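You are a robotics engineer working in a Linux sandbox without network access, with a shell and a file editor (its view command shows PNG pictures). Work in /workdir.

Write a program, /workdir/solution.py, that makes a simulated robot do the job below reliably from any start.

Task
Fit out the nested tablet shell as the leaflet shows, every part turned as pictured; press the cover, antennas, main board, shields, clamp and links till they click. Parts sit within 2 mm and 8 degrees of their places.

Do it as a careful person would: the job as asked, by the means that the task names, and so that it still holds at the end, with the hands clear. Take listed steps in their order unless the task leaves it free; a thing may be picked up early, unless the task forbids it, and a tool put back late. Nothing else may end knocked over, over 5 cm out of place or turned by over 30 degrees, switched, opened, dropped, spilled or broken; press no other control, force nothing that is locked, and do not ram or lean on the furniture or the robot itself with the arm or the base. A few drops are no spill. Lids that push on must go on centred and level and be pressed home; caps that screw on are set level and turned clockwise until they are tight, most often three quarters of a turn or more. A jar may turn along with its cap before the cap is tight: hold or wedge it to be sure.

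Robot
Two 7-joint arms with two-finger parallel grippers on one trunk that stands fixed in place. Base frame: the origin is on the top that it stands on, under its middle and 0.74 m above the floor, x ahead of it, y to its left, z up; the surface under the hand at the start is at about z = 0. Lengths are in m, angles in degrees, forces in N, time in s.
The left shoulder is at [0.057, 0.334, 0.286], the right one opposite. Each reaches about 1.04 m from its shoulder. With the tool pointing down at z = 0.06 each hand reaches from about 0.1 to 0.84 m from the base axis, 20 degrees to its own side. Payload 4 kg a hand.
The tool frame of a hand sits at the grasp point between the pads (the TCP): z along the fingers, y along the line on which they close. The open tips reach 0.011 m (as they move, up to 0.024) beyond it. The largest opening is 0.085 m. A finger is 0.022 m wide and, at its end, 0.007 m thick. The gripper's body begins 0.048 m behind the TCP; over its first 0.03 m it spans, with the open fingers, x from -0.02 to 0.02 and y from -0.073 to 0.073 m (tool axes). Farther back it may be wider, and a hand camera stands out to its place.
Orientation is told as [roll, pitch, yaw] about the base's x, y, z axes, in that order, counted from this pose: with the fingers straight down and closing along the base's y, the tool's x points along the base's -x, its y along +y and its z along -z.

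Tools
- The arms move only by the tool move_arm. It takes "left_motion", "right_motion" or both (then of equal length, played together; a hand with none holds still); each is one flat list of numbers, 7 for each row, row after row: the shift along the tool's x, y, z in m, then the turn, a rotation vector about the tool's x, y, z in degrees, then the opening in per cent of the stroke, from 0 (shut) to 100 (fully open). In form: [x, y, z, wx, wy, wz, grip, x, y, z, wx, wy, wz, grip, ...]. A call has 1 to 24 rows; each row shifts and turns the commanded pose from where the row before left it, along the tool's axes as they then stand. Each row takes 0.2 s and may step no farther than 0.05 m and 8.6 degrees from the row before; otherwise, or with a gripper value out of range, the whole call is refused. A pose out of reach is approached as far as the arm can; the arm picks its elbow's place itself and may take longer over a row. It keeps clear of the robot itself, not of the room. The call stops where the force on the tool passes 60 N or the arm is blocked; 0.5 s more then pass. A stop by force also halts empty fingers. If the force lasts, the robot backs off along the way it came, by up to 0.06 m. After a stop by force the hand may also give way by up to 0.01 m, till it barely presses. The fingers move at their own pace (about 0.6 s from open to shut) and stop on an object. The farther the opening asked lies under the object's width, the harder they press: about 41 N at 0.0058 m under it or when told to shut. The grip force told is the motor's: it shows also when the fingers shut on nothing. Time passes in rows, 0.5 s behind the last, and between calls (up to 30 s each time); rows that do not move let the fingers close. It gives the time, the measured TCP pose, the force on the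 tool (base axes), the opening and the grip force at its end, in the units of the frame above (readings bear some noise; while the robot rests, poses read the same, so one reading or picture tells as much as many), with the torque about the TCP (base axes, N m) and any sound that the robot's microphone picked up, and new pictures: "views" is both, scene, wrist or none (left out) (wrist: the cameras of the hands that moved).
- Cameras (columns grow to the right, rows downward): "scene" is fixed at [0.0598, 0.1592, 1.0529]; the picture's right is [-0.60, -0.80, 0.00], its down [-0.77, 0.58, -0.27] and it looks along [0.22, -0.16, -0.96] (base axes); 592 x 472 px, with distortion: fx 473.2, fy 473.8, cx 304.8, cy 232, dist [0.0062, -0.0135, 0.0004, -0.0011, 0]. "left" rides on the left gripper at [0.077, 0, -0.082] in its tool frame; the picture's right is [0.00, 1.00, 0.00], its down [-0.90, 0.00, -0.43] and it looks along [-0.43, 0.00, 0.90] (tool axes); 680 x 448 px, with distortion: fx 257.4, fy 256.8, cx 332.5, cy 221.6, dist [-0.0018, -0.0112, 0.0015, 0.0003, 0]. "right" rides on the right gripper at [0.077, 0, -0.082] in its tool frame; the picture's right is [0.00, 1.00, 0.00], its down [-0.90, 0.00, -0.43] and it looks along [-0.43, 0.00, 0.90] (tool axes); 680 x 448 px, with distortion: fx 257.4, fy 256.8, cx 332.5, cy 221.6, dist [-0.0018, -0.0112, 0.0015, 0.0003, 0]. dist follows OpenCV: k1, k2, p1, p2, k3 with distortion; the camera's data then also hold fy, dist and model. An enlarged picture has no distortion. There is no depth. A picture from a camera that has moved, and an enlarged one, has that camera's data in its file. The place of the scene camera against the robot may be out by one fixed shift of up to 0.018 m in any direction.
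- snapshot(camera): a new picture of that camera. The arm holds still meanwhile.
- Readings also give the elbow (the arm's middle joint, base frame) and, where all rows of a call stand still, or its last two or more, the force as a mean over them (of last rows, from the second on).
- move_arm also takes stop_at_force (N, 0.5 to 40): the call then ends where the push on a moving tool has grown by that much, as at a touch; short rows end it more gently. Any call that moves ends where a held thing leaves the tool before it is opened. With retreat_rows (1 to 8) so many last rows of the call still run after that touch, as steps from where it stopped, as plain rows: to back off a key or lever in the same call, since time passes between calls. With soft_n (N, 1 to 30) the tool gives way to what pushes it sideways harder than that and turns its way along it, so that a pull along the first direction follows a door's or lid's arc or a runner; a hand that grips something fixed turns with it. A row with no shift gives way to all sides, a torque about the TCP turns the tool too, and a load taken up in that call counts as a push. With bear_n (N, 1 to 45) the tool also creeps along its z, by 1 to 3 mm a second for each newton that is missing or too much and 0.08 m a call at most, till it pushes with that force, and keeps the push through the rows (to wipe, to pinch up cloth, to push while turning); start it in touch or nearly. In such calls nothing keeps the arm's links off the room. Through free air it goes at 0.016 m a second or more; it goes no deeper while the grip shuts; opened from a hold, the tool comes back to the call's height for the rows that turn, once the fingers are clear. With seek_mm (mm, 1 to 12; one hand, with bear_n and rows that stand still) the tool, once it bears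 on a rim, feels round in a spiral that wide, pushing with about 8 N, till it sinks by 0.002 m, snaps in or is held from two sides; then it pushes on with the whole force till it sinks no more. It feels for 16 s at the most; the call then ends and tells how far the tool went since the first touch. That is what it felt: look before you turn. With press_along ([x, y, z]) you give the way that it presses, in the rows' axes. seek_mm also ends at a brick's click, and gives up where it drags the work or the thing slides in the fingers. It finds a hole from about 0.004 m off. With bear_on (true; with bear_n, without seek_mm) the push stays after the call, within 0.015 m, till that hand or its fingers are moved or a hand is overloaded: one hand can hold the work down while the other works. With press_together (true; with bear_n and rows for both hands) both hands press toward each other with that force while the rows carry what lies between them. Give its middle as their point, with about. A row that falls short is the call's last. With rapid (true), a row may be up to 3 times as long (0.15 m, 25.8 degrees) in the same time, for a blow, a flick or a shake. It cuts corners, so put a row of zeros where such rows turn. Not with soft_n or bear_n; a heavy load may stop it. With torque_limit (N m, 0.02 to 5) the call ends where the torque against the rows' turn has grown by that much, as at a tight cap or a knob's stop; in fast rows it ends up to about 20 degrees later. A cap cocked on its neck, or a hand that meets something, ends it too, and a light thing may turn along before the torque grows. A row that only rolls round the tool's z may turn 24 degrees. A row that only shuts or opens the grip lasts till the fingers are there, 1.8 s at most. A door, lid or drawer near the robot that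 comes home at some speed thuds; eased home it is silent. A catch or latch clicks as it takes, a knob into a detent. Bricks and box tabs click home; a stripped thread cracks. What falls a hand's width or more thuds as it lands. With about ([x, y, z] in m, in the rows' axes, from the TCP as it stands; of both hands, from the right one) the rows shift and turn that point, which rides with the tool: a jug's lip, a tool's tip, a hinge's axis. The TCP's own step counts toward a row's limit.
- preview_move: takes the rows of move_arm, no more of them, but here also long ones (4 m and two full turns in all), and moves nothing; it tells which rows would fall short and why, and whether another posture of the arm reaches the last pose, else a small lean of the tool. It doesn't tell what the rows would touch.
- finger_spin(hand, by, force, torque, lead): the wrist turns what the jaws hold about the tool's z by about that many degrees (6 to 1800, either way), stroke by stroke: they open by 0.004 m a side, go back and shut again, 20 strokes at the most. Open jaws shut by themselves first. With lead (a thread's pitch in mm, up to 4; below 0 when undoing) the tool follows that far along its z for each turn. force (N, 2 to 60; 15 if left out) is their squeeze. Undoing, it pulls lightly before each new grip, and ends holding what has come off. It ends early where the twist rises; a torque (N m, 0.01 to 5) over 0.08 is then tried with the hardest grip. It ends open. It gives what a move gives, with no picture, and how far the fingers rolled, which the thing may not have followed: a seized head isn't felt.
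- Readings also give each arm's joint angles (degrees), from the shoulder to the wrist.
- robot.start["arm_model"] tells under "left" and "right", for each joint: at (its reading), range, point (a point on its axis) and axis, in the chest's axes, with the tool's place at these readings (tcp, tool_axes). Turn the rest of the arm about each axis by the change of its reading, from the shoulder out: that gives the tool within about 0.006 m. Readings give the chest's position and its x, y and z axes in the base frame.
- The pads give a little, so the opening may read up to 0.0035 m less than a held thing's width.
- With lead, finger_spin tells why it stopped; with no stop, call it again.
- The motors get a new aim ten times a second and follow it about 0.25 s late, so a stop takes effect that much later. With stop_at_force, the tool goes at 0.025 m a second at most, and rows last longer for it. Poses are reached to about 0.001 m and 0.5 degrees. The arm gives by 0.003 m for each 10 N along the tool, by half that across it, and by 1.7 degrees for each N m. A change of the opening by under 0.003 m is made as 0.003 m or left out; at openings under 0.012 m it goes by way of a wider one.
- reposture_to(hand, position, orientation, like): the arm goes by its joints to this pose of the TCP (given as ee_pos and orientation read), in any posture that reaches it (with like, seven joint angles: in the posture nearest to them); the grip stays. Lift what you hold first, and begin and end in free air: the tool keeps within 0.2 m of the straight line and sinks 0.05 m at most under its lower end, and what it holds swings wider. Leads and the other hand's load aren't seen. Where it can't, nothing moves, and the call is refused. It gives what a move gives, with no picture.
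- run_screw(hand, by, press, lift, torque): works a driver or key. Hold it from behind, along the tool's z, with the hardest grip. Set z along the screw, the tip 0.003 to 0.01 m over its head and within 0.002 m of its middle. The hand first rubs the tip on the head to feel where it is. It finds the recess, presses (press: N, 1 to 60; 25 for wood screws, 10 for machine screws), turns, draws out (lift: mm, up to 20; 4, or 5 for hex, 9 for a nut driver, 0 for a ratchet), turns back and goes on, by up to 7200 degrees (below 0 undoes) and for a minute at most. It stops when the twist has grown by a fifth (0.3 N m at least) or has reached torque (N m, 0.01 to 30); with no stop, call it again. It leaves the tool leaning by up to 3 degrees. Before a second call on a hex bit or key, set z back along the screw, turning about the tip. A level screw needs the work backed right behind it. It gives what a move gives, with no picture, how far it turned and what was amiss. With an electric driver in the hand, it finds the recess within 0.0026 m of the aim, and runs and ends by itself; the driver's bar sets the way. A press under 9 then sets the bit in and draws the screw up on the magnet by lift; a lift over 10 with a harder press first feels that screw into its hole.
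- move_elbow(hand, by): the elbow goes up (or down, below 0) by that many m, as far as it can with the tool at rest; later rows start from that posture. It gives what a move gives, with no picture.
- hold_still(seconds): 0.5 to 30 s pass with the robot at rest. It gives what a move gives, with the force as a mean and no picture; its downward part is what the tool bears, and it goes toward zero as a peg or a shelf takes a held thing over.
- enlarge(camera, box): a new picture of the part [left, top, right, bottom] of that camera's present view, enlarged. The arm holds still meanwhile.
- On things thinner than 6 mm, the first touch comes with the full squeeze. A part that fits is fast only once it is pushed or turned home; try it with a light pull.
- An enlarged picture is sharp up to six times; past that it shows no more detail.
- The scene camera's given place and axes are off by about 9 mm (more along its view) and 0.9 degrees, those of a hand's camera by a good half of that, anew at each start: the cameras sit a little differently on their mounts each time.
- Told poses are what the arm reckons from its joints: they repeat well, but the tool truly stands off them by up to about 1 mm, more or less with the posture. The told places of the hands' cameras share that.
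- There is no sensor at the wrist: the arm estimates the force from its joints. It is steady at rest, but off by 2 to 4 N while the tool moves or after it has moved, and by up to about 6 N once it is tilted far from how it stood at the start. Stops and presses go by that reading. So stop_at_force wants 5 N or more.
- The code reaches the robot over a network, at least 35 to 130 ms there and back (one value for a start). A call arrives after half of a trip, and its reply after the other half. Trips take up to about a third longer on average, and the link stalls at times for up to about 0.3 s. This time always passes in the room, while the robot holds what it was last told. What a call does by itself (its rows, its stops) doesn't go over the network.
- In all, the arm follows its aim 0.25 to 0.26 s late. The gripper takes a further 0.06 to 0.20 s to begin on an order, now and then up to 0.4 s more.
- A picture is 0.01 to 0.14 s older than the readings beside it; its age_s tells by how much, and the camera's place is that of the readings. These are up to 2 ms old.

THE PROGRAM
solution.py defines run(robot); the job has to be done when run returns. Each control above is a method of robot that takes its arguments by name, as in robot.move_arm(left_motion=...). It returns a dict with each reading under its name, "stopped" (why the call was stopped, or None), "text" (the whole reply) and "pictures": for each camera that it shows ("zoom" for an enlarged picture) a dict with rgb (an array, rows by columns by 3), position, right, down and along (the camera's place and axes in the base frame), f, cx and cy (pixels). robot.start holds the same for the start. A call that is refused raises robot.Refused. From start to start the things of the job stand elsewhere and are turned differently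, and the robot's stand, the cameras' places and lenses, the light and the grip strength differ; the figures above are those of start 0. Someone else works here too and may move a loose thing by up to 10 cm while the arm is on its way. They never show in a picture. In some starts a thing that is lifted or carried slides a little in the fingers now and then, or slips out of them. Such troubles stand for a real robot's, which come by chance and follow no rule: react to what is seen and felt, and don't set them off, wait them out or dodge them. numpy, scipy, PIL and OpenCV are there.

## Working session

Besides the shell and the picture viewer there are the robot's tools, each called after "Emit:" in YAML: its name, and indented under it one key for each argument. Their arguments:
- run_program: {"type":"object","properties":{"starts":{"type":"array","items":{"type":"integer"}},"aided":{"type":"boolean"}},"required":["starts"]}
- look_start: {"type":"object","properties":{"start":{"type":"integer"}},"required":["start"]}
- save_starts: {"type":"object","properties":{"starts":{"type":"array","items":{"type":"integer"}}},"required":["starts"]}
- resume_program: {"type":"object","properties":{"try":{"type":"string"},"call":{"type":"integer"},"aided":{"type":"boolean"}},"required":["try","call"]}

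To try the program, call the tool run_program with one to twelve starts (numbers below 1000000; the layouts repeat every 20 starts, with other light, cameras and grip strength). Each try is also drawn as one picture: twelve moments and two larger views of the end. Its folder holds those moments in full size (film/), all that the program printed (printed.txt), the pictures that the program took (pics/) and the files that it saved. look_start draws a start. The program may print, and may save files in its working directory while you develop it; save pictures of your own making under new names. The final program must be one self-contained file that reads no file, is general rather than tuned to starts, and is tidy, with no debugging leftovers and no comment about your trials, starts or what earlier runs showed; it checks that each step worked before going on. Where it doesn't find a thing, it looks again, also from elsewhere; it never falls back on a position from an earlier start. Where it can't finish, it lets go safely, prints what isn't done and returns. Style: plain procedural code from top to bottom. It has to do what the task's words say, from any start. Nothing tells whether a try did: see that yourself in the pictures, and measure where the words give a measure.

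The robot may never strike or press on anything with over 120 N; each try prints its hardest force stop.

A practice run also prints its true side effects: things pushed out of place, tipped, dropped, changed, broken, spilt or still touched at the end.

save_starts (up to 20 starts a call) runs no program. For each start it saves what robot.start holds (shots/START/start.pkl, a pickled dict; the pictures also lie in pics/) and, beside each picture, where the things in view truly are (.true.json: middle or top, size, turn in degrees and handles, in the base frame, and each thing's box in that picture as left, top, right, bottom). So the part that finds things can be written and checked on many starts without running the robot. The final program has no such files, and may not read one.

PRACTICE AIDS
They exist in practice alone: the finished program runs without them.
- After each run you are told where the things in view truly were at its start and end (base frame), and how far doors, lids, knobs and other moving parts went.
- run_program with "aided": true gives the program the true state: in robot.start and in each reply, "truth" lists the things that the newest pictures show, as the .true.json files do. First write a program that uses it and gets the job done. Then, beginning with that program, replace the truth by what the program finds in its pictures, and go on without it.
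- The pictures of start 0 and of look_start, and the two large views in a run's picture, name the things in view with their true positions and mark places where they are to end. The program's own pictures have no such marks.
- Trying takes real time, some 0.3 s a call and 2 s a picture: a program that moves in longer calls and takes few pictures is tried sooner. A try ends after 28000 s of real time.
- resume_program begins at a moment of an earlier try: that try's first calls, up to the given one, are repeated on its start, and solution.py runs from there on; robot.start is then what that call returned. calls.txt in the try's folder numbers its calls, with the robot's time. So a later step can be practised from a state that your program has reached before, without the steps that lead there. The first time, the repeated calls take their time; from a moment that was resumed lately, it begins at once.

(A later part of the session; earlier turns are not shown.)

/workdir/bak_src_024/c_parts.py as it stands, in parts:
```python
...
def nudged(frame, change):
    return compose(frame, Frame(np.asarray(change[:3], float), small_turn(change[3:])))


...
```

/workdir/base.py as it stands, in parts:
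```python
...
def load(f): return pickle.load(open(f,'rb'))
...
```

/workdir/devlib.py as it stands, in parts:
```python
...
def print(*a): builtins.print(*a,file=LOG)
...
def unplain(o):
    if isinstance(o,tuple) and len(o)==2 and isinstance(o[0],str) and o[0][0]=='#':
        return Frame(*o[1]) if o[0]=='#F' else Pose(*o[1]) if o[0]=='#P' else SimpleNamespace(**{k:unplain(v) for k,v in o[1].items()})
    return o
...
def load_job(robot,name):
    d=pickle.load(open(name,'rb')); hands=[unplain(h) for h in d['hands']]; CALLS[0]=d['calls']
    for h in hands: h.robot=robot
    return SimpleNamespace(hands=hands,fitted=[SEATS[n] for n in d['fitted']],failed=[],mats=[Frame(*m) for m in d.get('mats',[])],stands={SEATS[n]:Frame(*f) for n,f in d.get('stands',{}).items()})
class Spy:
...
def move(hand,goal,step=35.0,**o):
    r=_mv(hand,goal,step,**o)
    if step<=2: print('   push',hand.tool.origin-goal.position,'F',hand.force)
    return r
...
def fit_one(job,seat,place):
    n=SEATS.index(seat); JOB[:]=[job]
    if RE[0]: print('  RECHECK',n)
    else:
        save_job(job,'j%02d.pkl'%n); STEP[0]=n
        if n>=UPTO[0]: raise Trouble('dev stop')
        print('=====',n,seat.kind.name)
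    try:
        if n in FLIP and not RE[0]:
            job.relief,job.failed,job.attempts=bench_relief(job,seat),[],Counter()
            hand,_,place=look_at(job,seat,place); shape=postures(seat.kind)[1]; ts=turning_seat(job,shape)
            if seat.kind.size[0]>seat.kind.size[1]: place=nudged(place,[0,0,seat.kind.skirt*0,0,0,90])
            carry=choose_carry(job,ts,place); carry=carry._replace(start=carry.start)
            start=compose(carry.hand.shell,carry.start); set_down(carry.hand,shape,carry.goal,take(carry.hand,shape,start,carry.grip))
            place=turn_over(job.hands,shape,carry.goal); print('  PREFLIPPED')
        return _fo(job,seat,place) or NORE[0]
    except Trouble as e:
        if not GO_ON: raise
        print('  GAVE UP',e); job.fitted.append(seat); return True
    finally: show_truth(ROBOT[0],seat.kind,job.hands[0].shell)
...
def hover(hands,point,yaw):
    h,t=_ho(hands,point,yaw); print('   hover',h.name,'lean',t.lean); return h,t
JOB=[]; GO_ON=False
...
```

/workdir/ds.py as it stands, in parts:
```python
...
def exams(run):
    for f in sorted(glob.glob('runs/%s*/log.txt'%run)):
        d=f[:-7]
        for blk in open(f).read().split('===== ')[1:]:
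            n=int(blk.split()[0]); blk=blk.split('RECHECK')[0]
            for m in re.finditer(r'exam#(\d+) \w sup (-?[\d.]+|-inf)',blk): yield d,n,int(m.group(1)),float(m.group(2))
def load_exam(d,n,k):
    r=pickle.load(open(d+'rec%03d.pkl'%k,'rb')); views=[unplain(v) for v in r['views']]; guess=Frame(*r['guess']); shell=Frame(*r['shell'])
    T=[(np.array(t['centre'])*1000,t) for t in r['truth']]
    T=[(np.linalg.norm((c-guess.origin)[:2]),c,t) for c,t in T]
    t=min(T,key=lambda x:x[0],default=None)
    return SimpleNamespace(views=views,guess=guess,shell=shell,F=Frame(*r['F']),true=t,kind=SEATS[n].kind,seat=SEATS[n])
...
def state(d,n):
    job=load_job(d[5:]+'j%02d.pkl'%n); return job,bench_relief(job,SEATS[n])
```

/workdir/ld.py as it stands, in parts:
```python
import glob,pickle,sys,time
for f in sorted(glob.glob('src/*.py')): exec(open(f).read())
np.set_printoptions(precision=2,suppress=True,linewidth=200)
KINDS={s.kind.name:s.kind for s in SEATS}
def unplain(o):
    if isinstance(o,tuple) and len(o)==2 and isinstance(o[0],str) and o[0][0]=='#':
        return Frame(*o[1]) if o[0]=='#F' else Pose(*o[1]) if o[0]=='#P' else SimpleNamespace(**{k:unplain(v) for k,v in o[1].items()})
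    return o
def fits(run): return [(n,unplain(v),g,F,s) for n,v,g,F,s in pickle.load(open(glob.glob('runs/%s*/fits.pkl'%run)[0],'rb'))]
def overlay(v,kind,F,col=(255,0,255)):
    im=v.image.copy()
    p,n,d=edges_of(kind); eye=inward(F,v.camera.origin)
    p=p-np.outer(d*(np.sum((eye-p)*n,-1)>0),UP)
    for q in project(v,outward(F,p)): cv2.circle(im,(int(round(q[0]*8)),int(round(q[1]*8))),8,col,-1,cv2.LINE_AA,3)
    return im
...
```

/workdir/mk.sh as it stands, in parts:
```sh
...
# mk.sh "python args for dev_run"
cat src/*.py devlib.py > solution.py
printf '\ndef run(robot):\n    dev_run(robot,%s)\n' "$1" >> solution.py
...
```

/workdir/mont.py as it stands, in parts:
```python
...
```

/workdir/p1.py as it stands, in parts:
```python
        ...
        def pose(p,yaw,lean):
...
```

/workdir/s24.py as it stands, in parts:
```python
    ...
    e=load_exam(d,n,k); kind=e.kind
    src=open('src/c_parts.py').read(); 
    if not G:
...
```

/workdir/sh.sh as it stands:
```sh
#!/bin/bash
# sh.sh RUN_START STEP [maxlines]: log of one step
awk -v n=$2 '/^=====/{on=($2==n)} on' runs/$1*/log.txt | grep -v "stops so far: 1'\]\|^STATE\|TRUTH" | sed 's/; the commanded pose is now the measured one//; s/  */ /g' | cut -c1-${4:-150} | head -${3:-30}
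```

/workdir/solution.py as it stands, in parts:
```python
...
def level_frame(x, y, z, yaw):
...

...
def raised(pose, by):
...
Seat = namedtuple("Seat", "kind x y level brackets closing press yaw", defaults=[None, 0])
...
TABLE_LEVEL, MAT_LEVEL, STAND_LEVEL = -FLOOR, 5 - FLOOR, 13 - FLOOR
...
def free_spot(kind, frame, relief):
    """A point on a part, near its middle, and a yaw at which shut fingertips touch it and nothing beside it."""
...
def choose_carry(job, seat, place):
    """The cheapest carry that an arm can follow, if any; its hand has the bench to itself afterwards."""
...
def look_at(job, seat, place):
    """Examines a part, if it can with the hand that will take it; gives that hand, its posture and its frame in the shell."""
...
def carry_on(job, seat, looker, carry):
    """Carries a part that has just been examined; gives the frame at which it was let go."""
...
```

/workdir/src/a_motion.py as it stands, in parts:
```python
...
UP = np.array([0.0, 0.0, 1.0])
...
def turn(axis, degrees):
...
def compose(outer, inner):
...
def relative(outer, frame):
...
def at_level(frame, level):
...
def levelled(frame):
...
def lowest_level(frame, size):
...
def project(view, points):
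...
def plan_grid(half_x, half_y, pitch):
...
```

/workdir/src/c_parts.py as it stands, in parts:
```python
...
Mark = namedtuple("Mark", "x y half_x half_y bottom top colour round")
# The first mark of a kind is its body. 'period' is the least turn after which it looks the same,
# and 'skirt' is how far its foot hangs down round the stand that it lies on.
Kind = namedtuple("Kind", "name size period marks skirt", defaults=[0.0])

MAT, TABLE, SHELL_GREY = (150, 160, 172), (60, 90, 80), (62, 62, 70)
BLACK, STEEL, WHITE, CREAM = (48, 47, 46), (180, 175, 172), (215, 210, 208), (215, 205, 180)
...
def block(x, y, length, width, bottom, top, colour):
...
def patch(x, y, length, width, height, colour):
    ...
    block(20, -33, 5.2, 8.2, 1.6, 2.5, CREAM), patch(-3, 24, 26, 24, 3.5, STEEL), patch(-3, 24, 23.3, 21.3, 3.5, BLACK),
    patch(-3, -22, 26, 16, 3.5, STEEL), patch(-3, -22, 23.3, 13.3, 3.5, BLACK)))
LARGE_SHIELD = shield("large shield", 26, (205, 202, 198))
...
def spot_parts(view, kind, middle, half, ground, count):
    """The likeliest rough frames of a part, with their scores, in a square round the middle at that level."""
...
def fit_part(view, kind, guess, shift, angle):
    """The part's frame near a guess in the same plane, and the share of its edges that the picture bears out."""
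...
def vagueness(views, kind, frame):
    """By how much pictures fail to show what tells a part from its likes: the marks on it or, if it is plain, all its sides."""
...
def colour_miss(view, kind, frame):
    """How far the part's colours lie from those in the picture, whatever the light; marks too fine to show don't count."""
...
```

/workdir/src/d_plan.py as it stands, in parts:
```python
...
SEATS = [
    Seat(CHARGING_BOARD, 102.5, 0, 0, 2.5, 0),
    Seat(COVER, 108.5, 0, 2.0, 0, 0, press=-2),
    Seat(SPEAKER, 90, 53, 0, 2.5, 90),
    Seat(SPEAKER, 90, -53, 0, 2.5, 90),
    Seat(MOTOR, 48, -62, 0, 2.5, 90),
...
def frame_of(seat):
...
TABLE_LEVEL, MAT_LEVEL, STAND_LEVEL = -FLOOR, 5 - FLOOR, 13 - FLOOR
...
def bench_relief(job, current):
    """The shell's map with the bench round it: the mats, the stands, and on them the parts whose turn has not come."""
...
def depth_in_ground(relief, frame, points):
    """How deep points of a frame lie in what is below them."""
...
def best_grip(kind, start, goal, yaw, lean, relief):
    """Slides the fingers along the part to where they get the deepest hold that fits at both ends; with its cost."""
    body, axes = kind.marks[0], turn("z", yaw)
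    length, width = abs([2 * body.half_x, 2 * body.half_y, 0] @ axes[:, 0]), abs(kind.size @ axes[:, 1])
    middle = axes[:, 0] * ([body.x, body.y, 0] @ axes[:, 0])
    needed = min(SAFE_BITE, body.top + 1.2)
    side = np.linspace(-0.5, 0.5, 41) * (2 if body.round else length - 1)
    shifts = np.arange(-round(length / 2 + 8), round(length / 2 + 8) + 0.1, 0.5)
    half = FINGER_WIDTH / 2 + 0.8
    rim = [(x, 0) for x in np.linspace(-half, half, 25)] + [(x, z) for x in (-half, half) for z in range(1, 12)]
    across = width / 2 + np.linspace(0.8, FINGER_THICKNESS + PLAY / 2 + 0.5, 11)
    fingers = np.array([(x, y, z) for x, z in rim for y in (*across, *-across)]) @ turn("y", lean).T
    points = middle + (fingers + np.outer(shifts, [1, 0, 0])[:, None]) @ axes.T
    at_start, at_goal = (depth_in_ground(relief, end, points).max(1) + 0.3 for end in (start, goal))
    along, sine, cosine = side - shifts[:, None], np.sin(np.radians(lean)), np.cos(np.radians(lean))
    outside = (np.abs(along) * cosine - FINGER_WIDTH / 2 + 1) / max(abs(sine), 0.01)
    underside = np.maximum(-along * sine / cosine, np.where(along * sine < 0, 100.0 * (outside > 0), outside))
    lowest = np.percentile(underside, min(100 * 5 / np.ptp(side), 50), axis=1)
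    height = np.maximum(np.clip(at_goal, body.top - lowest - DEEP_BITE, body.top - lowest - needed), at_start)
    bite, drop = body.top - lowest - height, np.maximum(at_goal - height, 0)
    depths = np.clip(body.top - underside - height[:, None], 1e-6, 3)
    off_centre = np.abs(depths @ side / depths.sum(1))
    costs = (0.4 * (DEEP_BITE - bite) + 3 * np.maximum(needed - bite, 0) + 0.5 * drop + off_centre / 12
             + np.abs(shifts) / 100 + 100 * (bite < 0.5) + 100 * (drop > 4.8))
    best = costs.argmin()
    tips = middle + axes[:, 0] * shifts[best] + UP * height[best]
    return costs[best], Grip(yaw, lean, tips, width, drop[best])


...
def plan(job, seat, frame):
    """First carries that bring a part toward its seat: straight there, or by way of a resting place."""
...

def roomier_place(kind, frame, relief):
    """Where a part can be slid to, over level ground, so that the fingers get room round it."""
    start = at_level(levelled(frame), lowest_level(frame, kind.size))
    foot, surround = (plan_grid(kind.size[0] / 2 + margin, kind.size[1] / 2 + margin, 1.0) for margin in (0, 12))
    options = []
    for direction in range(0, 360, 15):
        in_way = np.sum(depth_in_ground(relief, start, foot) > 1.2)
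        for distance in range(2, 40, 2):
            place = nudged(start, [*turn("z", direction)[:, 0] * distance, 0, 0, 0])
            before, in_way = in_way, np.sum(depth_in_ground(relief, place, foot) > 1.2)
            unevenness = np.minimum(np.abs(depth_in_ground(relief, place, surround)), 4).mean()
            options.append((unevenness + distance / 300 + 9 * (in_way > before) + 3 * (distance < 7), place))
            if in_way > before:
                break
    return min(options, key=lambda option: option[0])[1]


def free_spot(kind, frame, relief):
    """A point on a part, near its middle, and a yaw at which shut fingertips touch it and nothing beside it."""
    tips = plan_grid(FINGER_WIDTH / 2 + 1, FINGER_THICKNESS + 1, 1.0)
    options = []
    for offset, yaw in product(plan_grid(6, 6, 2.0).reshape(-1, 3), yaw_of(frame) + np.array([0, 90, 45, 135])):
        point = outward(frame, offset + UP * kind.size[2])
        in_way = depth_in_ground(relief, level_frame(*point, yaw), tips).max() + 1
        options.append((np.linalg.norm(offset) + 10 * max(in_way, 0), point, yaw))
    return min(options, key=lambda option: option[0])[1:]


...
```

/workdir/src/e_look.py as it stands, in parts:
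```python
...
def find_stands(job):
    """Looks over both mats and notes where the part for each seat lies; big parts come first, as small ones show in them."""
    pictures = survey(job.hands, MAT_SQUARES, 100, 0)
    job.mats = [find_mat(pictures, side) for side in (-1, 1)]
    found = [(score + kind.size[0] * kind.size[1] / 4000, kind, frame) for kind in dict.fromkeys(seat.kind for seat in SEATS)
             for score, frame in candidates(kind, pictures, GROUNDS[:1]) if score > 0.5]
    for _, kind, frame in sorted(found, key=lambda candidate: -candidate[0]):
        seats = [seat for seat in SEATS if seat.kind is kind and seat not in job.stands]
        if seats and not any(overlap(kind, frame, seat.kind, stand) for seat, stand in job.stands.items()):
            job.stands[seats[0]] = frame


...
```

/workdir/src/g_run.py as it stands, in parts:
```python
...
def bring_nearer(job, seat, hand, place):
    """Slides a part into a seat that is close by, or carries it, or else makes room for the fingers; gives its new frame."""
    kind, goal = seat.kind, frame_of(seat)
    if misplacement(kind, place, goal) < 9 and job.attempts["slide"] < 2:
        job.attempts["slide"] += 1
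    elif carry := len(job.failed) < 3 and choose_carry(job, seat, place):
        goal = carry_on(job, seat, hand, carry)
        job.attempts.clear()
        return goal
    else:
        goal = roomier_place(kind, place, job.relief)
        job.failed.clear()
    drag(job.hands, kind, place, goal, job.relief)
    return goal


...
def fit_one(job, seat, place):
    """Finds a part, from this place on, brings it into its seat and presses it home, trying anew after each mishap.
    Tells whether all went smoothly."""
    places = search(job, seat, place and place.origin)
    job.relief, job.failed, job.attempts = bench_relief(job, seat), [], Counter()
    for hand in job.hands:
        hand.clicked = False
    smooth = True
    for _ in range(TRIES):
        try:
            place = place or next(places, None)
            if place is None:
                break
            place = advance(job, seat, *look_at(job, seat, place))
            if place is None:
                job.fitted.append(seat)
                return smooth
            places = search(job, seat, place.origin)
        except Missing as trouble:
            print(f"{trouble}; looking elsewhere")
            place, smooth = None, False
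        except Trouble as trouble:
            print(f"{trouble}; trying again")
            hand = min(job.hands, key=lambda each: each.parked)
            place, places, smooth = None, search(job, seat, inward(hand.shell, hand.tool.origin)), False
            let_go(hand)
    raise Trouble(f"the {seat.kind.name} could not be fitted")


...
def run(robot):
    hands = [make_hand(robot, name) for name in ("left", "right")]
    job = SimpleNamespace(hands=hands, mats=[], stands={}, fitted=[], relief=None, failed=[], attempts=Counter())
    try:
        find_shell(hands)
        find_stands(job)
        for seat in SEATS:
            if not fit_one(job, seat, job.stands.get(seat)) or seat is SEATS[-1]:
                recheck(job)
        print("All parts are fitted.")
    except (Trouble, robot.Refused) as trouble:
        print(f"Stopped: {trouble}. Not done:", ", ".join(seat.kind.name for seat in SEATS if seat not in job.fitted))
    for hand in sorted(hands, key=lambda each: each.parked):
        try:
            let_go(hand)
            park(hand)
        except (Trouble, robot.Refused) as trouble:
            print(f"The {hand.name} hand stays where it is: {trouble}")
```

```bash
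cd /workdir && for a in "034_start104 8" "034_start101 7" "034_start112 7"; do ./sh.sh $a 40 | grep exam | head -2; done; cat > s35.py <<'E'
from ds import *
import re
cv2.setNumThreads(1)
ims=[]
for d,n in (('runs/033_start84/',8),('runs/034_start104/',8),('runs/034_start101/',7),('runs/034_start112/',7)):
    kind=SEATS[n].kind
    ks=[k for dd,nn,k,s in exams(d[5:-1]) if nn==n and s>0.7]
    e=load_exam(d,n,ks[0]); st=relative(e.shell,e.F); print(d,kind.name,st.origin)
    for i in range(8):
        r=pickle.load(open(d+'/over%02d.pkl'%i,'rb')); h,v,m,hf=r['pics'][0]; h,v=unplain(h),unplain(v)
        G=compose(h.shell,st)
        if np.abs(G.origin-m)[:2].max()>hf+20: continue
        al=spot_parts(v,kind,m+UP*(STAND_LEVEL-kind.skirt),hf+20,MAT,6)
        sp=[(j,s,f) for j,(s,f) in enumerate(al) if np.linalg.norm((f.origin-G.origin)[:2])<8]
        for j,s,f in sp[:1]:
            F,su=fit_part(v,kind,f,2.0,7.0)
            print('   ',i,j,'score %.2f sup %.2f col %.2f vag %.2f px %.2f'%(s,su,colour_miss(v,kind,F),vagueness([v],kind,F),np.linalg.norm(F.origin-v.camera.origin)/v.focal[0]))
        c=project(v,G.origin[None])[0]; ims.append(cv2.resize(cv2.getRectSubPix(v.image,(70,70),tuple(c)),(210,210),interpolation=cv2.INTER_CUBIC))
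        if not sp: print('   ',i,'no spot',[round(float(s),2) for s,_ in al])
cv2.imwrite('v/t.png',np.hstack(ims[:10])[...,::-1])
E
python3 s35.py
```

```text
 exam#51 l sup 1.00/1 [-269.3 -82.6] z 13.7 yaw 172 tilt 0.9 moved 2.5 | true [-0.6 -0.7 -0.7] tilt 0
 exam#53 l sup 0.86/1 [-108. -53.7] z 14.4 yaw 176 tilt 3.3 moved 1.7 | true [-0.1 -0.4 1.6] tilt 18
 exam#45 l sup 1.00/1 [-347.1 -87.1] z 13.4 yaw 89 tilt 0.5 moved 9.8 | true [-0.6 -0.1 -0.4] tilt 0
 exam#47 r sup 1.00/1 [-219.3 -73.6] z 4.7 yaw 90 tilt 0.7 moved 0.4 | true [ 0.3 -0.2 0.3] tilt 0
 exam#38 r sup 1.00/2 [-346.8 -89.9] z 13.5 yaw 167 tilt 0.7 moved 7.7 | true [-0.1 -0.4 -0.5] tilt 0
 exam#41 r sup 0.98/1 [-96. -59.4] z 13.8 yaw -1 tilt 1.6 moved 0.4 | true [ 0.3 -0.5 0.2] tilt 0
runs/033_start84/ rear camera [-268.88  -82.02   -0.7 ]
    0 0 score 0.38 sup 0.55 col 0.34 vag 0.45 px 0.81
runs/034_start104/ rear camera [-269.32  -82.59    0.15]
    0 0 score 0.35 sup 0.43 col 0.38 vag 0.30 px 0.81
runs/034_start101/ front camera [-347.12  -87.06   -0.14]
    1 0 score 0.47 sup 0.44 col 0.34 vag 0.00 px 0.69
runs/034_start112/ front camera [-346.8   -89.91   -0.  ]
    1 0 score 0.41 sup 0.62 col 0.38 vag 0.00 px 0.76
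```

View /workdir/v/t.png

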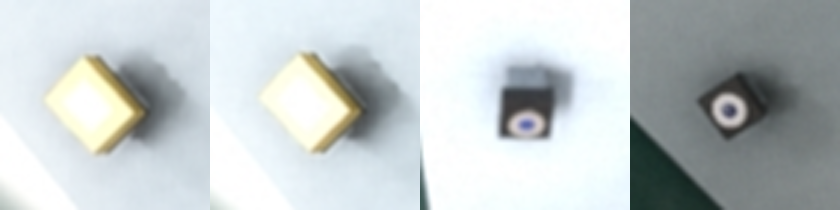

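```bash
cd /workdir && sed -i 's/GROUNDS\[:1\]) if score > 0.5\]/GROUNDS[:1]) if score > 0.2]/' src/e_look.py && grep -n "score > 0.2\]" src/e_look.py; ./sh.sh 034_start108 11 70 | grep -v "nudged\|over#"; echo; ./sh.sh 034_start112 11 70 | grep -v "nudged\|over#"
```

```text
64:             for score, frame in candidates(kind, pictures, GROUNDS[:1]) if score > 0.2]
===== 11 main board
 exam#60 l sup 0.92/1 [-229.4 41.1] z 12.8 yaw 17 tilt 0.7 moved 0.0 | true [0.3 0.5 0.2] tilt 0
 carry left grip 90 0 [ 0. 0. -1.2] drop 2.5 d 413
 conf#61 sup 0.82 [-0.2 -0.14]
 push [-0.38 0. -0.29] F [ 2.2 -1.7 -0.2]
 open 45.0 gap 50.0 sq 22.8 F [ 2.4 -1.4 0.4] t=1460.5
DEV DROP at 0.28; trying again
 exam#62 l sup 0.96/1 [-180.1 33.3] z 4.6 yaw 9 tilt 0.3 moved 0.2 | true [ 0. -0.2 0.4] tilt 0
 carry left grip 270 0 [ -0. -37.5 0.3] drop 2.5 d 434
 conf#63 sup 0.88 [0.03 0.32]
 push [-0.28 0.04 -0.49] F [-0.1 -0.6 -0.3]
 open 45.0 gap 45.2 sq 0.5 F [ 0.1 -1.2 1.6] t=1500.6
the fingers did not close on the main board; trying again
 exam#64 l sup 0.98/1 [-177.9 33.8] z 4.6 yaw 10 tilt 0.6 moved 0.2 | true [0.6 0. 0.4] tilt 0
 DRAG [ 6. -37.] 0
 hover left lean 0
 push [ 0.05 -0.18 2. ] F [ 0.3 -0.2 4.7]
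 push [ 2.09 -0. 2.1 ] F [ 4. -1.3 3.6]
 exam#65 l sup 0.98/1 [-171.9 -0.7] z 4.8 yaw 9 tilt 0.6 moved 3.1 | true [-0. 0.1 0.2] tilt 0
 DRAG [ 5. -34.] 0
 hover left lean 0
 push [ 0.46 -0.01 2.1 ] F [ 0.7 -0.2 4.4]
 push [ 1. -0.26 2. ] F [ 3.2 -0.6 3.5]
 exam#66 l sup 0.98/1 [-165.7 -32.2] z 4.8 yaw 9 tilt 0.5 moved 2.1 | true [-0.5 0.3 0.2] tilt 0
 DRAG [ -1. -12.] 0
 hover left lean 0
 push [ 0.67 -0.22 2.1 ] F [-0.3 -0.4 5.4]
 push [ 0.71 -0.84 1.9 ] F [ 3.9 -0.7 3.6]
 exam#67 l sup 0.95/1 [-166.2 -43.4] z 4.7 yaw 9 tilt 1.0 moved 1.1 | true [-0.3 -0.2 0.3] tilt 0
 carry left grip 90 0 [ 0. 38.5 0.3] drop 2.5 d 435
 conf#68 sup 0.91 [0.13 0.03]
 push [-0.39 0.29 -0.29] F [ 1. -1.7 0. ]
 open 45.0 gap 45.6 sq 0.7 F [ 1.2 -0.8 3.4] t=1611.0
the fingers did not close on the main board; trying again
 exam#69 l sup 0.95/1 [-165.9 -43.7] z 4.8 yaw 9 tilt 0.5 moved 0.3 | true [-0. 0.1 0.2] tilt 0
 carry left grip 270 0 [ 0. 40.5 0.3] drop 4.0 d 436
 conf#70 sup 0.88 [0.02 0.07]
 push [0.22 0.1 0.11] F [ 0.7 -1.8 -0.2]
 open 45.0 gap 45.6 sq 1.4 F [ 0.6 -1.1 3.5] t=1648.4
the fingers did not close on the main board; trying again
 exam#71 l sup 0.92/1 [-166.1 -43.8] z 5.1 yaw 9 tilt 0.0 moved 0.4 | true [ 0.1 -0.1 -0.1] tilt 0
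 exam#72 r sup 0.97/1 [-165.9 -43.5] z 5.3 yaw 9 tilt 0.4 moved 0.4 | true [-0.3 0.1 -0.3] tilt 0
 carry right grip 270 0 [ 0. 39.5 0.3] drop 2.5 d 356
 conf#73 sup 0.92 [ 0.12 -0.15]
 push [ 0.7 -0.06 0.41] F [-1.8 -0.5 1.1]
 open 45.0 gap 45.2 sq 0.1 F [-1.3 -0.8 5.8] t=1707.3
the fingers did not close on the main board; trying again
 exam#74 r sup 0.96/1 [-165.8 -44.1] z 5.0 yaw 9 tilt 1.0 moved 0.3 | true [ 0.3 0.1 -0. ] tilt 0
 DRAG [-1. 8.] 0
 elbow reposture_to right [-50.5, 19.5, -50.8, 57.2, 16.0, 109.5, 6.8] -> [-20.4, 13.9, 0.4, 58.1, -0.3, 108.0, 20.7] t=1741 
 hover right lean 0
 push [-0.35 -0.14 2. ] F [-2.3 -1. 6.2]
 push [-0.66 0.22 2.1 ] F [-4.5 0. 6.4]
 GAVE UP the main board could not be fitted

===== 11 main board
 exam#61 r sup 0.95/1 [-240.5 38.3] z 12.9 yaw -3 tilt 0.5 moved 1.4 | true [ 0.1 -0.7 0.1] tilt 0
 elbow reposture_to right [-37.0, 16.8, -25.6, 56.2, 7.4, 108.6, 14.5] -> [-21.2, 15.1, -0.3, 56.7, 0.0, 108.4, 20.9] t=1769 
 carry right grip 90 0 [ 0. 0. -1.2] drop 2.5 d 634
 conf#62 sup 0.90 [ 0.51 -0.24]
 push [ 0.02 -0.2 -0.69] F [-0.9 -0.2 3.9]
 open 45.0 gap 50.0 sq 21.0 F [-0.9 -0.3 4.1] t=1781.5
DEV DROP at 0.45; trying again
 exam#63 r sup 0.95/1 [-165.5 20.4] z 2.0 yaw -2 tilt 5.1 moved 0.3 | true [ 0.2 -0.6 1. ] tilt 5
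 DRAG [ -2. -38.] 0
 hover right lean 0
 push [-0.02 0.41 0.29] F [-0.2 0.8 3.3]
 push [-0.02 0.41 1.19] F [-0.3 0.4 5.2]
 push [-0.02 0.41 2.19] F [-0.7 -0.2 7.1]
 push [-1.15 0.27 -0.31] F [0.4 0.3 3.6]
 exam#64 r sup 0.28/59 [-162.2 -23.4] z 14.8 yaw -163 tilt 40.6 moved 7.7 | true [ 42.7 2.5 -14.3] tilt 0
the main board is not there; looking elsewhere
 exam#65 r sup 0.94/1 [-165.1 20.4] z 0.2 yaw -3 tilt 0.1 moved 0.4 | true [ 0.2 -0.4 -0.2] tilt 0
 DRAG [ -2. -38.] 0
 hover right lean 0
 push [0.01 0.05 2.1 ] F [-0.8 -0.1 7.7]
 push [ 0.24 -0.07 -0.3 ] F [-0.4 -1.2 4.8]
 exam#66 r sup 0.24/59 [-159. -23.4] z 9.7 yaw -160 tilt 39.7 moved 10.2 | true [42.9 5. -9.2] tilt 0
the main board is not there; looking elsewhere
 exam#67 r sup 0.96/1 [-165.1 19.9] z -0.1 yaw -3 tilt 0.2 moved 0.4 | true [ 0.6 -0.3 0.1] tilt 0
 DRAG [ -2. -38.] 0
 hover right lean 0
 push [0.13 0.37 2.4 ] F [ 0.1 -0.2 7.7]
 push [-0.04 -0.25 -0.4 ] F [ 0.4 -1. 3.6]
 exam#68 r sup 0.28/59 [-157.4 -25.1] z 1.4 yaw -148 tilt 25.7 moved 12.2 | true [44.6 6.4 -1.2] tilt 0
the main board is not there; looking elsewhere
 exam#69 r sup 0.96/1 [-165.2 19.7] z -0.5 yaw -3 tilt 0.4 moved 0.1 | true [-0.1 -0.4 0.5] tilt 0
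 DRAG [ -2. -38.] 0
 hover right lean 0
 push [-0.7 0.47 2.2 ] F [ 0.6 -2. 7.9]
 push [-0.87 0.37 0.4 ] F [ 0. -0.1 2. ]
 exam#70 r sup 0.30/59 [-158.7 -23. ] z 13.9 yaw -149 tilt 40.4 moved 10.0 | true [ 40.5 5.3 -13.4] tilt 0
the main board is not there; looking elsewhere
 GAVE UP the main board could not be fitted
```

```bash
cd /workdir && python3 mont.py v/t.png 1 0.8 runs/034_start112/rec063.jpg runs/034_start112/rec067.jpg; grep -h -A6 "DRAG" runs/034_start1*/log.txt runs/036*/log.txt runs/037*/log.txt | grep "DRAG\|exam" | grep -A1 DRAG | grep exam | awk '{for(i=1;i<=NF;i++){if($i=="z")z=$(i+1); if($i=="moved")m=$(i+1)}; printf "z%s m%s s%s | ", z,m,$4}' | fold -w 200
```

```text
z4.7 m0.5 s0.99/1 | z23.2 m0.7 s0.73/59 | z23.7 m0.5 s0.89/2 | z23.5 m11.4 s0.79/30 | z17.5 m0.5 s1.00/1 | z17.0 m0.5 s1.00/1 | z21.8 m0.7 s0.87/2 | z21.8 m0.9 s0.86/2 | z9.1 m1.1 s0.68/59 | z23.2 m1.
4 s0.85/1 | z23.5 m1.6 s0.94/1 | z23.1 m2.7 s0.95/17 | z22.4 m2.5 s0.95/17 | z21.9 m4.7 s0.95/1 | z2.5 m22.9 s0.31/30 | z21.3 m4.7 s0.96/1 | z-11.6 m29.6 s0.18/30 | z20.8 m3.9 s0.85/1 | z13.7 m0.6 s0.
86/1 | z1.9 m5.5 s0.73/30 | z18.5 m2.6 s0.95/1 | z17.9 m1.3 s1.00/1 | z13.2 m6.2 s0.99/2 | z13.6 m0.5 s0.97/1 | z13.8 m0.7 s0.95/1 | z13.0 m1.6 s0.98/1 | z13.7 m0.4 s0.94/1 | z13.6 m1.8 s0.94/1 | z13.
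5 m1.1 s0.94/1 | z7.6 m26.2 s0.40/59 | z21.4 m1.7 s1.00/1 | z18.6 m0.3 s0.99/1 | z18.1 m2.3 s0.57/59 | z12.5 m4.1 s0.26/30 | z4.8 m3.1 s0.98/1 | z4.8 m2.1 s0.98/1 | z4.7 m1.1 s0.95/1 | z16.5 m1.1 s0.8
6/9 | z16.4 m0.6 s0.82/59 | z57.3 m16.5 s0.61/59 | z9.7 m10.2 s0.24/59 | z1.4 m12.2 s0.28/59 | z13.9 m10.0 s0.30/59 | z16.4 m1.0 s0.80/1 | z0.5 m8.3 s0.74/30 | z-23.3 m3.1 s0.68/30 | z-22.6 m1.7 s0.68
/30 | z-1.5 m0.6 s0.66/30 | z13.8 m9.4 s0.94/8 | z13.2 m8.3 s0.91/2 | z13.5 m8.4 s0.93/2 | z12.6 m6.7 s0.77/1 | z6.2 m2.3 s0.97/1 | z13.9 m2.4 s0.92/1 | z13.6 m2.5 s0.91/1 | z9.9 m2.7 s0.77/1 | z11.9 
m1.0 s0.97/1 | z12.5 m1.4 s0.97/1 | z12.2 m0.5 s0.97/1 | z12.2 m0.6 s1.00/1 | z11.7 m0.5 s0.99/1 | z12.1 m0.3 s0.99/1 | z12.1 m0.7 s1.00/1 | 
```

View /workdir/v/t.png

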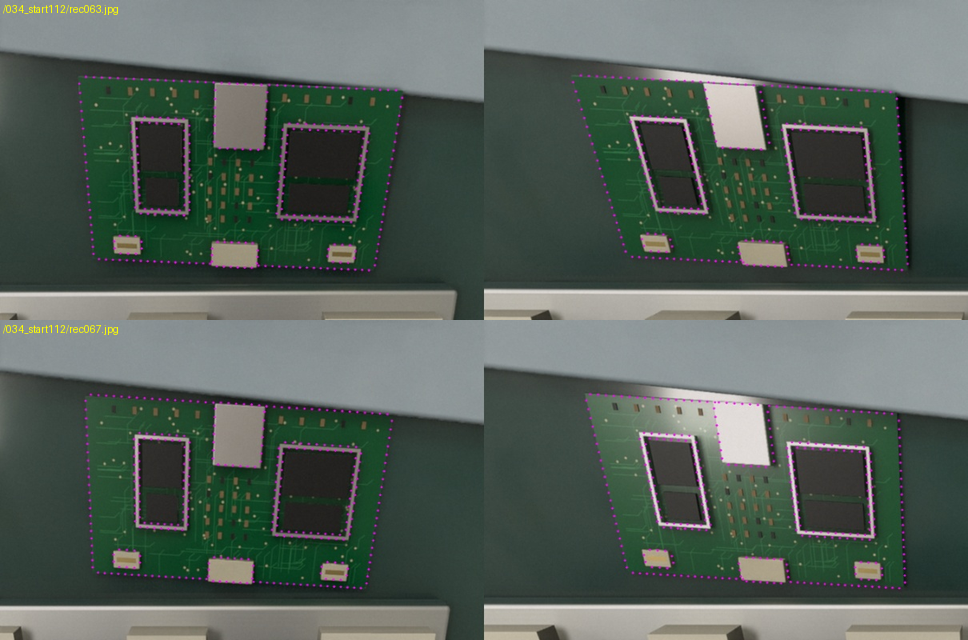

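```bash
cd /workdir && python3 - <<'E'
import re
s=open('src/c_parts.py').read()
s=s.replace('''# The first mark of a kind is its body. 'period' is the least turn after which it looks the same,
# and 'skirt' is how far its foot hangs down round the stand that it lies on.
Kind = namedtuple("Kind", "name size period marks skirt", defaults=[0.0])''','''# The first mark of a kind is its body. 'period' is the least turn after which it looks the same, 'skirt' is how far
# its foot hangs down round the stand that it lies on, and 'handle' is where to grip it if the body is too thin.
Kind = namedtuple("Kind", "name size period marks skirt handle", defaults=[0.0, None])''')
s=s.replace('''patch(-3, -22, 23.3, 13.3, 3.5, BLACK)))''','''patch(-3, -22, 23.3, 13.3, 3.5, BLACK)),
    handle=block(0, 0, 50, 14, 0, 2.2, STEEL))''')
open('src/c_parts.py','w').write(s)
s=open('src/d_plan.py').read()
s=s.replace('body, axes = kind.marks[0], turn("z", yaw)','body, axes = kind.handle or kind.marks[0], turn("z", yaw)')
old=s[s.index('def roomier_place'):s.index('def free_spot')]
new='''def roomier_place(job, seat, frame):
    """Where a part can be slid to, over level ground, so that the fingers get room round it; not a way that it has resisted."""
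    kind, relief = seat.kind, job.relief
    start = at_level(levelled(frame), lowest_level(frame, kind.size))
    foot, surround = (plan_grid(kind.size[0] / 2 + margin, kind.size[1] / 2 + margin, 1.0) for margin in (0, 12))
    options = []
    for direction in range(0, 360, 15):
        in_way = np.sum(depth_in_ground(relief, start, foot) > 1.2)
        for distance in np.arange(2, 25 + max(kind.size), max(2, max(kind.size) / 15)):
            place = nudged(start, [*turn("z", direction)[:, 0] * distance, 0, 0, 0])
            before, in_way = in_way, np.sum(depth_in_ground(relief, place, foot) > 1.2)
            unevenness = np.minimum(np.abs(depth_in_ground(relief, place, surround)), 4).mean()
            awkwardness = min(best_grip(kind, place, frame_of(seat), seat.closing, 0, relief)[0] / 8, 2)
            resisted = sum(np.linalg.norm(place.origin - goal.origin) < 0.7 * distance for goal in job.slides)
            options.append((unevenness + awkwardness + 2 * resisted + distance / 300 + 9 * (in_way > before) + 3 * (distance < 7),
                            place))
            if in_way > before:
                break
    return min(options, key=lambda option: option[0])[1]


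'''
s=s.replace(old,new)
open('src/d_plan.py','w').write(s)
s=open('src/g_run.py').read()
s=s.replace('''        goal = roomier_place(kind, place, job.relief)
        job.failed.clear()
''','''        goal = roomier_place(job, seat, place)
        job.slides.append(goal)
        job.failed.clear()
''')
s=s.replace("job.relief, job.failed, job.attempts = bench_relief(job, seat), [], Counter()","job.relief, job.failed, job.slides, job.attempts = bench_relief(job, seat), [], [], Counter()")
s=s.replace("relief=None, failed=[], attempts=Counter())","relief=None, failed=[], slides=[], attempts=Counter())")
open('src/g_run.py','w').write(s)
s=open('devlib.py').read()
s=s.replace("job.relief,job.failed,job.attempts=bench_relief(job,seat),[],Counter()","job.relief,job.failed,job.slides,job.attempts=bench_relief(job,seat),[],[],Counter()")
open('devlib.py','w').write(s)
E
cat > s36.py <<'E'
from ds import *
cv2.setNumThreads(1)
for d,k in (('runs/034_start108/',62),('runs/034_start112/',67),('runs/034_start108/',60)):
    e=load_exam(d,11,k); job,rel=state(d,11); job.relief=rel; job.slides=[]; seat=SEATS[11]
    P=relative(e.shell,e.F); P=at_level(levelled(P),P.origin[2])
    for it in range(3):
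        t=time.time(); o=plan(job,seat,P)
        print(d,P.origin,'carries',[(round(c.cost,1),c.grip.lean,c.grip.tips,round(c.grip.drop,1)) for c in o[:2]])
        if o: break
        G=roomier_place(job,seat,P); job.slides.append(G); print('   ->',G.origin,'%.0fs'%(time.time()-t))
        if not (k==67 and it==0 and G.origin[1]<P.origin[1]): P=G
E
python3 s36.py
```

```text
runs/034_start108/ [-180.15   33.28   -8.91] carries []
   -> [-170.91   57.01   -8.91] 1s
runs/034_start108/ [-170.91   57.01   -8.91] carries [(np.float64(7.1), 0, array([0.  , 0.  , 0.71]), np.float64(0.6)), (np.float64(7.2), 0, array([0.  , 0.  , 0.71]), np.float64(0.6))]
runs/034_start112/ [-165.13   19.95  -13.57] carries []
   -> [-171.32  -87.47  -13.57] 1s
runs/034_start112/ [-165.13   19.95  -13.57] carries []
   -> [-168.62  -40.62  -13.57] 1s
runs/034_start112/ [-168.62  -40.62  -13.57] carries []
   -> [-163.46  -65.55  -13.57] 1s
runs/034_start108/ [-229.43   41.06   -0.68] carries [(np.float64(1.6), 0, array([ 0. ,  0. , -1.2]), np.float64(2.5)), (np.float64(1.7), 0, array([-0. , -0. , -1.2]), np.float64(2.5))]
```

```bash
cd /workdir && for f in runs/03[0-7]*/log.txt; do grep "=====\|DRAG\|exam#\|push" $f | awk -v f=$f '/=====/{n=$3$4} /exam#/{for(i=1;i<=NF;i++){if($i=="z")z=$(i+1)}; if(d){print f,n,prev,"|",dr,"|",last,"|",$0; d=0}; prev=z} /DRAG/{if(prev<3){d=1;dr=$0}} /push/{last=$0}' ; done | sed 's/  */ /g; s/runs.//; s/.log.txt//' | cut -c1-220
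```

```text
034_start112 mainboard 2.0 | DRAG [ -2. -38.] 0 | push [-1.15 0.27 -0.31] F [0.4 0.3 3.6] | exam#64 r sup 0.28/59 [-162.2 -23.4] z 14.8 yaw -163 tilt 40.6 moved 7.7 | true [ 42.7 2.5 -14.3] tilt 0
034_start112 mainboard 0.2 | DRAG [ -2. -38.] 0 | push [ 0.24 -0.07 -0.3 ] F [-0.4 -1.2 4.8] | exam#66 r sup 0.24/59 [-159. -23.4] z 9.7 yaw -160 tilt 39.7 moved 10.2 | true [42.9 5. -9.2] tilt 0
034_start112 mainboard -0.1 | DRAG [ -2. -38.] 0 | push [-0.04 -0.25 -0.4 ] F [ 0.4 -1. 3.6] | exam#68 r sup 0.28/59 [-157.4 -25.1] z 1.4 yaw -148 tilt 25.7 moved 12.2 | true [44.6 6.4 -1.2] tilt 0
034_start112 mainboard -0.5 | DRAG [ -2. -38.] 0 | push [-0.87 0.37 0.4 ] F [ 0. -0.1 2. ] | exam#70 r sup 0.30/59 [-158.7 -23. ] z 13.9 yaw -149 tilt 40.4 moved 10.0 | true [ 40.5 5.3 -13.4] tilt 0
034_start117 motor 1.0 | DRAG [-5. 6.] 0 | push [-0.71 -1.67 2.2 ] F [-3. 0. 5.3] | exam#36 l sup 0.74/30 [180.5 -40.6] z 0.5 yaw 86 tilt 27.8 moved 8.3 | true [ 0.9 -1.7 0.3] tilt 180
034_start119 motor -23.6 | DRAG [-0. 8.] 0 | push [-0.35 0.21 0.01] F [ 1.1 1.9 -0.4] | exam#32 l sup 0.68/30 [ 222.7 -100. ] z -23.3 yaw 93 tilt 27.1 moved 3.1 | true [-0.1 -2.1 24.1] tilt 180
034_start119 motor -23.3 | DRAG [-0. 8.] 0 | push [-0.35 0.21 0.01] F [ 1.1 1.9 -0.4] | exam#33 l sup 0.68/30 [224.9 -98.6] z -22.6 yaw 92 tilt 27.1 moved 1.7 | true [ 0.2 -1.2 23.4] tilt 180
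034_start119 motor -22.6 | DRAG [-0. 8.] 0 | push [-0.35 0.21 0.01] F [ 1.1 1.9 -0.4] | exam#34 l sup 0.66/30 [ 225.5 -100.7] z -1.5 yaw 90 tilt 8.1 moved 0.6 | true [1.1 0.1 2.1] tilt 180
```

```bash
cd /workdir && grep "STATE j12" runs/034_start112/log.txt; cat > exp/dragtab.py <<'E'
def run(robot):
    robot=Spy(robot); job=load_job(robot,'/workdir/runs/034_start112/j12.pkl'); JOB[:]=[job]; job.fitted.pop()
    seat=SEATS[11]; kind=seat.kind; job.relief=bench_relief(job,seat); job.failed=[]
    place=level_frame(-165,20,TABLE_LEVEL,-3)
    def look():
        hand,_,p=look_at(job,seat,place); return p
    try:
        place=look()
        for dx,dy,dep in ((0,-12,1.4),(0,-12,4),(0,-12,0.6),(4,0,1.4)):
            point,yaw=free_spot(kind,place,job.relief); hand,touch=hover(job.hands,point,yaw)
            for depth in range(2,10):
                move(hand,raised(touch,-depth),step=2)
                if hand.tool.origin[2]>hand.pose.position[2]+dep: break
            for k in range(3): move(hand,hand.pose._replace(position=hand.pose.position+hand.shell.axes@[dx/3,dy/3,0]),step=2)
            move(hand,raised(hand.pose,24),step=5); print('DRAGGED',dx,dy,dep); place=look()
    except Exception: print(traceback.format_exc())
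E
cat src/*.py devlib.py exp/dragtab.py > solution.py
```

```text
STATE j12.pkl after call 1323 real 3002s cpu 727s
```

```bash
cd /workdir && cat > exp/dragtab.py <<'E'
def run(robot):
    robot=Spy(robot); job=load_job(robot,'/workdir/runs/034_start119/j01.pkl'); JOB[:]=[job]
    for n,x in ((11,-40),(3,60)):
      seat=SEATS[n]; kind=seat.kind; job.relief=bench_relief(job,seat); job.failed=[]
      place=job.stands[seat]
      def look():
        hand,_,p=look_at(job,seat,place); return hand,p
      try:
        hand,place=look(); ts=Seat(kind,x,138 if n==3 else -128,TABLE_LEVEL,0,90,yaw=90*(n==11))
        carry=choose_carry(job,ts,place); place=carry_on(job,ts,hand,carry)
        hand,place=look()
        for dx,dy,dep in ((12,0,1.4),(-12,0,4),(12,0,0.6)):
            point,yaw=free_spot(kind,place,job.relief); hand,touch=hover(job.hands,point,yaw)
            for depth in range(2,10):
                move(hand,raised(touch,-depth),step=2)
                if hand.tool.origin[2]>hand.pose.position[2]+dep: break
            for k in range(3): move(hand,hand.pose._replace(position=hand.pose.position+hand.shell.axes@[dx/3,dy/3,0]),step=2)
            move(hand,raised(hand.pose,24),step=5); print('DRAGGED',dx,dy,dep); hand,place=look()
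      except Exception: print(traceback.format_exc())
E
cat src/*.py devlib.py exp/dragtab.py > solution.py; grep "STATE j01" runs/034_start119/log.txt; grep calib runs/034_start119/log.txt | tail -1
```

```text
STATE j01.pkl after call 153 real 719s cpu 145s
   calib right 5 9 yaw 180 z 170 miss 0.014 [320.13  30.37] -89.98
```

Emit:
resume_program:
  try: "034_start119"
  call: 153
  aided: true

```text
start 119: the program ran to its end; ended at 343 s after 81 calls; force stops 0; side effects: none; picture: runs/038_start119/film.png
truly, at the start (base frame, m): kitted charging board middle [0.378, -0.379, 0.015], turned 100.0 degrees; volume key block middle [0.241, -0.417, 0.016], turned 6.0 degrees; rear camera middle [0.185, 0.284, 0.016], turned -73.0 degrees; front camera middle [0.169, 0.366, 0.016], turned -87.0 degrees; battery cell middle [0.283, -0.261, 0.015], turned -78.0 degrees; speaker box middle [0.211, -0.248, 0.016], turned -77.0 degrees; battery cell middle [0.302, -0.384, 0.015], turned -82.0 degrees; speaker box middle [0.223, -0.306, 0.016], turned 12.0 degrees; port cover middle [0.23, -0.364, 0.015], turned -83.0 degrees; ribbon clamp middle [0.208, 0.413, 0.016], turned -83.0 degrees; main board middle [0.321, 0.3, 0.015], turned -77.0 degrees; large shield middle [0.336, 0.38, 0.012], turned 11.0 degrees; small shield middle [0.323, 0.447, 0.012], turned -82.0 degrees; antenna middle [0.236, 0.279, 0.016], turned -76.0 degrees; battery link middle [0.273, 0.373, 0.014], turned -75.0 degrees; antenna middle [0.223, 0.34, 0.016], turned 9.0 degrees
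truly, at the end (base frame, m): kitted charging board middle [0.32, -0.072, 0.015], turned 90.0 degrees; vibration motor middle [0.171, -0.285, 0.016], turned -80.0 degrees; headphone jack middle [0.181, -0.348, 0.016], turned -168.0 degrees; volume key block middle [0.241, -0.417, 0.016], turned 6.0 degrees; rear camera middle [0.185, 0.284, 0.016], turned -73.0 degrees; front camera middle [0.169, 0.366, 0.016], turned -87.0 degrees; battery cell middle [0.283, -0.261, 0.015], turned -78.0 degrees; speaker box middle [0.211, -0.248, 0.016], turned -77.0 degrees; battery cell middle [0.302, -0.384, 0.015], turned -82.0 degrees; speaker box middle [0.223, -0.306, 0.016], turned 12.0 degrees; port cover middle [0.23, -0.364, 0.015], turned -83.0 degrees; ribbon clamp middle [0.208, 0.413, 0.016], turned -83.0 degrees; main board middle [0.153, 0.154, 0.002], turned 0.0 degrees; large shield middle [0.336, 0.38, 0.012], turned 11.0 degrees; small shield middle [0.323, 0.447, 0.012], turned -82.0 degrees; antenna middle [0.236, 0.279, 0.016], turned -76.0 degrees
```

```bash
cd /workdir && grep -v "nudged\|calib" runs/038_start119/log.txt | cut -c1-170 | head -70
```

```text
   exam#0 l sup 0.97/1  [-269.4    2.1] z 13.0 yaw 13 tilt 0.0 moved 1.0 | true [0.4 0.5 0. ] tilt 0
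  carry left grip 270 0 [-0.  -0.  -1.2] drop 1.5 d 271
   conf#1 sup 0.82 [0.1  0.42]
   push [0.59 0.45 0.11] F [0.3 2.5 0.2]
   open 45.0 gap 50.0 sq 21.6 F [0.2 2.4 0.4] t=260.4
  REST [ -40.  -128.   -13.5] 90
   hold 2 0.0 sup0 0.76 sup 0.76 gap 50.0
   shell 4 [-0.44  0.11 -0.31] -0.01
   push [-0.11 -0.14  1.3 ] F [1.1 0.5 2.2]
   open 56.0 gap 56.4 sq 0.1 F [-2.2  2.7 -1. ] t=277.5
   exam#3 l sup 0.95/1  [ -41.  -127.5] z 0.0 yaw 90 tilt 0.0 moved 1.1 | true [ 0.1 -0.7  0. ] tilt 0
   hover left lean 0
   push [ 0.33 -0.26  0.2 ] F [ 0.4  2.3 -0.8]
   push [ 0.13  0.04 -0.2 ] F [ 0.4  2.4 -0.5]
   push [ 0.13  0.04 -0.1 ] F [ 0.6  2.1 -0.5]
   push [ 0.23 -0.16  0.9 ] F [0.8 2.1 2.5]
   push [ 0.23 -0.16  1.9 ] F [0.4 2.7 5.6]
   push [0.01 3.24 1.6 ] F [1.1 7.8 6.9]
   push [-0.    3.34  1.8 ] F [0.3 8.1 7.6]
   push [-0.12  3.74  1.6 ] F [0.5 8.5 7.1]
DRAGGED 12 0 1.4
   exam#4 l sup 0.10/59 NONE [ -27.6 -115.4] z 37.0 yaw 96 tilt 24.7 moved 18.1 | true [-51.8  97.  -36.8] tilt 0
Traceback (most recent call last):
  File "solution.py", line 1936, in run
    move(hand,raised(hand.pose,24),step=5); print('DRAGGED',dx,dy,dep); hand,place=look()
                                                                                   ~~~~^^
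  File "solution.py", line 1925, in look
    hand,_,p=look_at(job,seat,place); return hand,p
             ~~~~~~~^^^^^^^^^^^^^^^^
  File "solution.py", line 1563, in look_at
    shape, frame = examine(hand, kind, compose(hand.shell, place), yaw, job.relief)
                   ~~~~~~~^^^^^^^^^^^^^^^^^^^^^^^^^^^^^^^^^^^^^^^^^^^^^^^^^^^^^^^^^
  File "solution.py", line 1327, in examine
    return recognise(look_twice(hand, kind, guess, yaw), kind, guess, hand.shell, relief)
  File "solution.py", line 1770, in recognise
    try: r=_rg(views,kind,guess,shell,relief); return r
           ~~~^^^^^^^^^^^^^^^^^^^^^^^^^^^^^^^
  File "solution.py", line 1296, in recognise
    raise Missing(f"the {kind.name} is not there")
<run_path>.Missing: the main board is not there

   exam#5 l sup 0.99/1  [336.4 -97.8] z 13.0 yaw 102 tilt 0.0 moved 0.2 | true [-0.   0.6  0. ] tilt 0
Traceback (most recent call last):
  File "solution.py", line 1928, in run
    carry=choose_carry(job,ts,place); place=carry_on(job,ts,hand,carry)
                                            ~~~~~~~~^^^^^^^^^^^^^^^^^^^
  File "solution.py", line 1590, in carry_on
    hand, start = carry.hand, compose(carry.hand.shell, carry.start)
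                  ^^^^^^^^^^
AttributeError: 'NoneType' object has no attribute 'hand'
```

```bash
cd /workdir && python3 mont.py v/t.png 1 0.7 runs/038_start119/rec003.jpg runs/038_start119/rec004.jpg; ls runs/038_start119/film; tail -45 runs/038_start119/calls.txt | cut -c1-120 | head -30
```

```text
00_234s.png
01_248s.png
02_248s.png
03_262s.png
04_276s.png
05_290s.png
06_290s.png
07_306s.png
08_323s.png
09_340s.png
10_340s.png
11_343s.png
190 279.5 s preview_move
191 279.7 s preview_move
192 280.9 s move_arm
193 286.4 s move_arm
194 289.3 s move_arm
195 290.4 s hold_still
196 290.5 s enlarge
197 290.6 s preview_move
198 291.8 s move_arm
199 292.9 s hold_still
200 292.9 s enlarge
201 294.1 s move_arm
202 300.2 s move_arm
203 300.3 s preview_move
204 305.8 s move_arm
205 306.6 s move_arm
206 307.8 s move_arm
207 309.2 s move_arm
208 310.0 s move_arm
209 310.8 s move_arm
210 311.6 s move_arm
211 312.4 s move_arm
212 313.6 s move_arm
213 314.7 s move_arm
214 315.9 s move_arm
215 317.5 s move_arm
216 318.2 s preview_move
217 318.4 s preview_move
218 319.6 s move_arm
219 322.8 s move_arm
```

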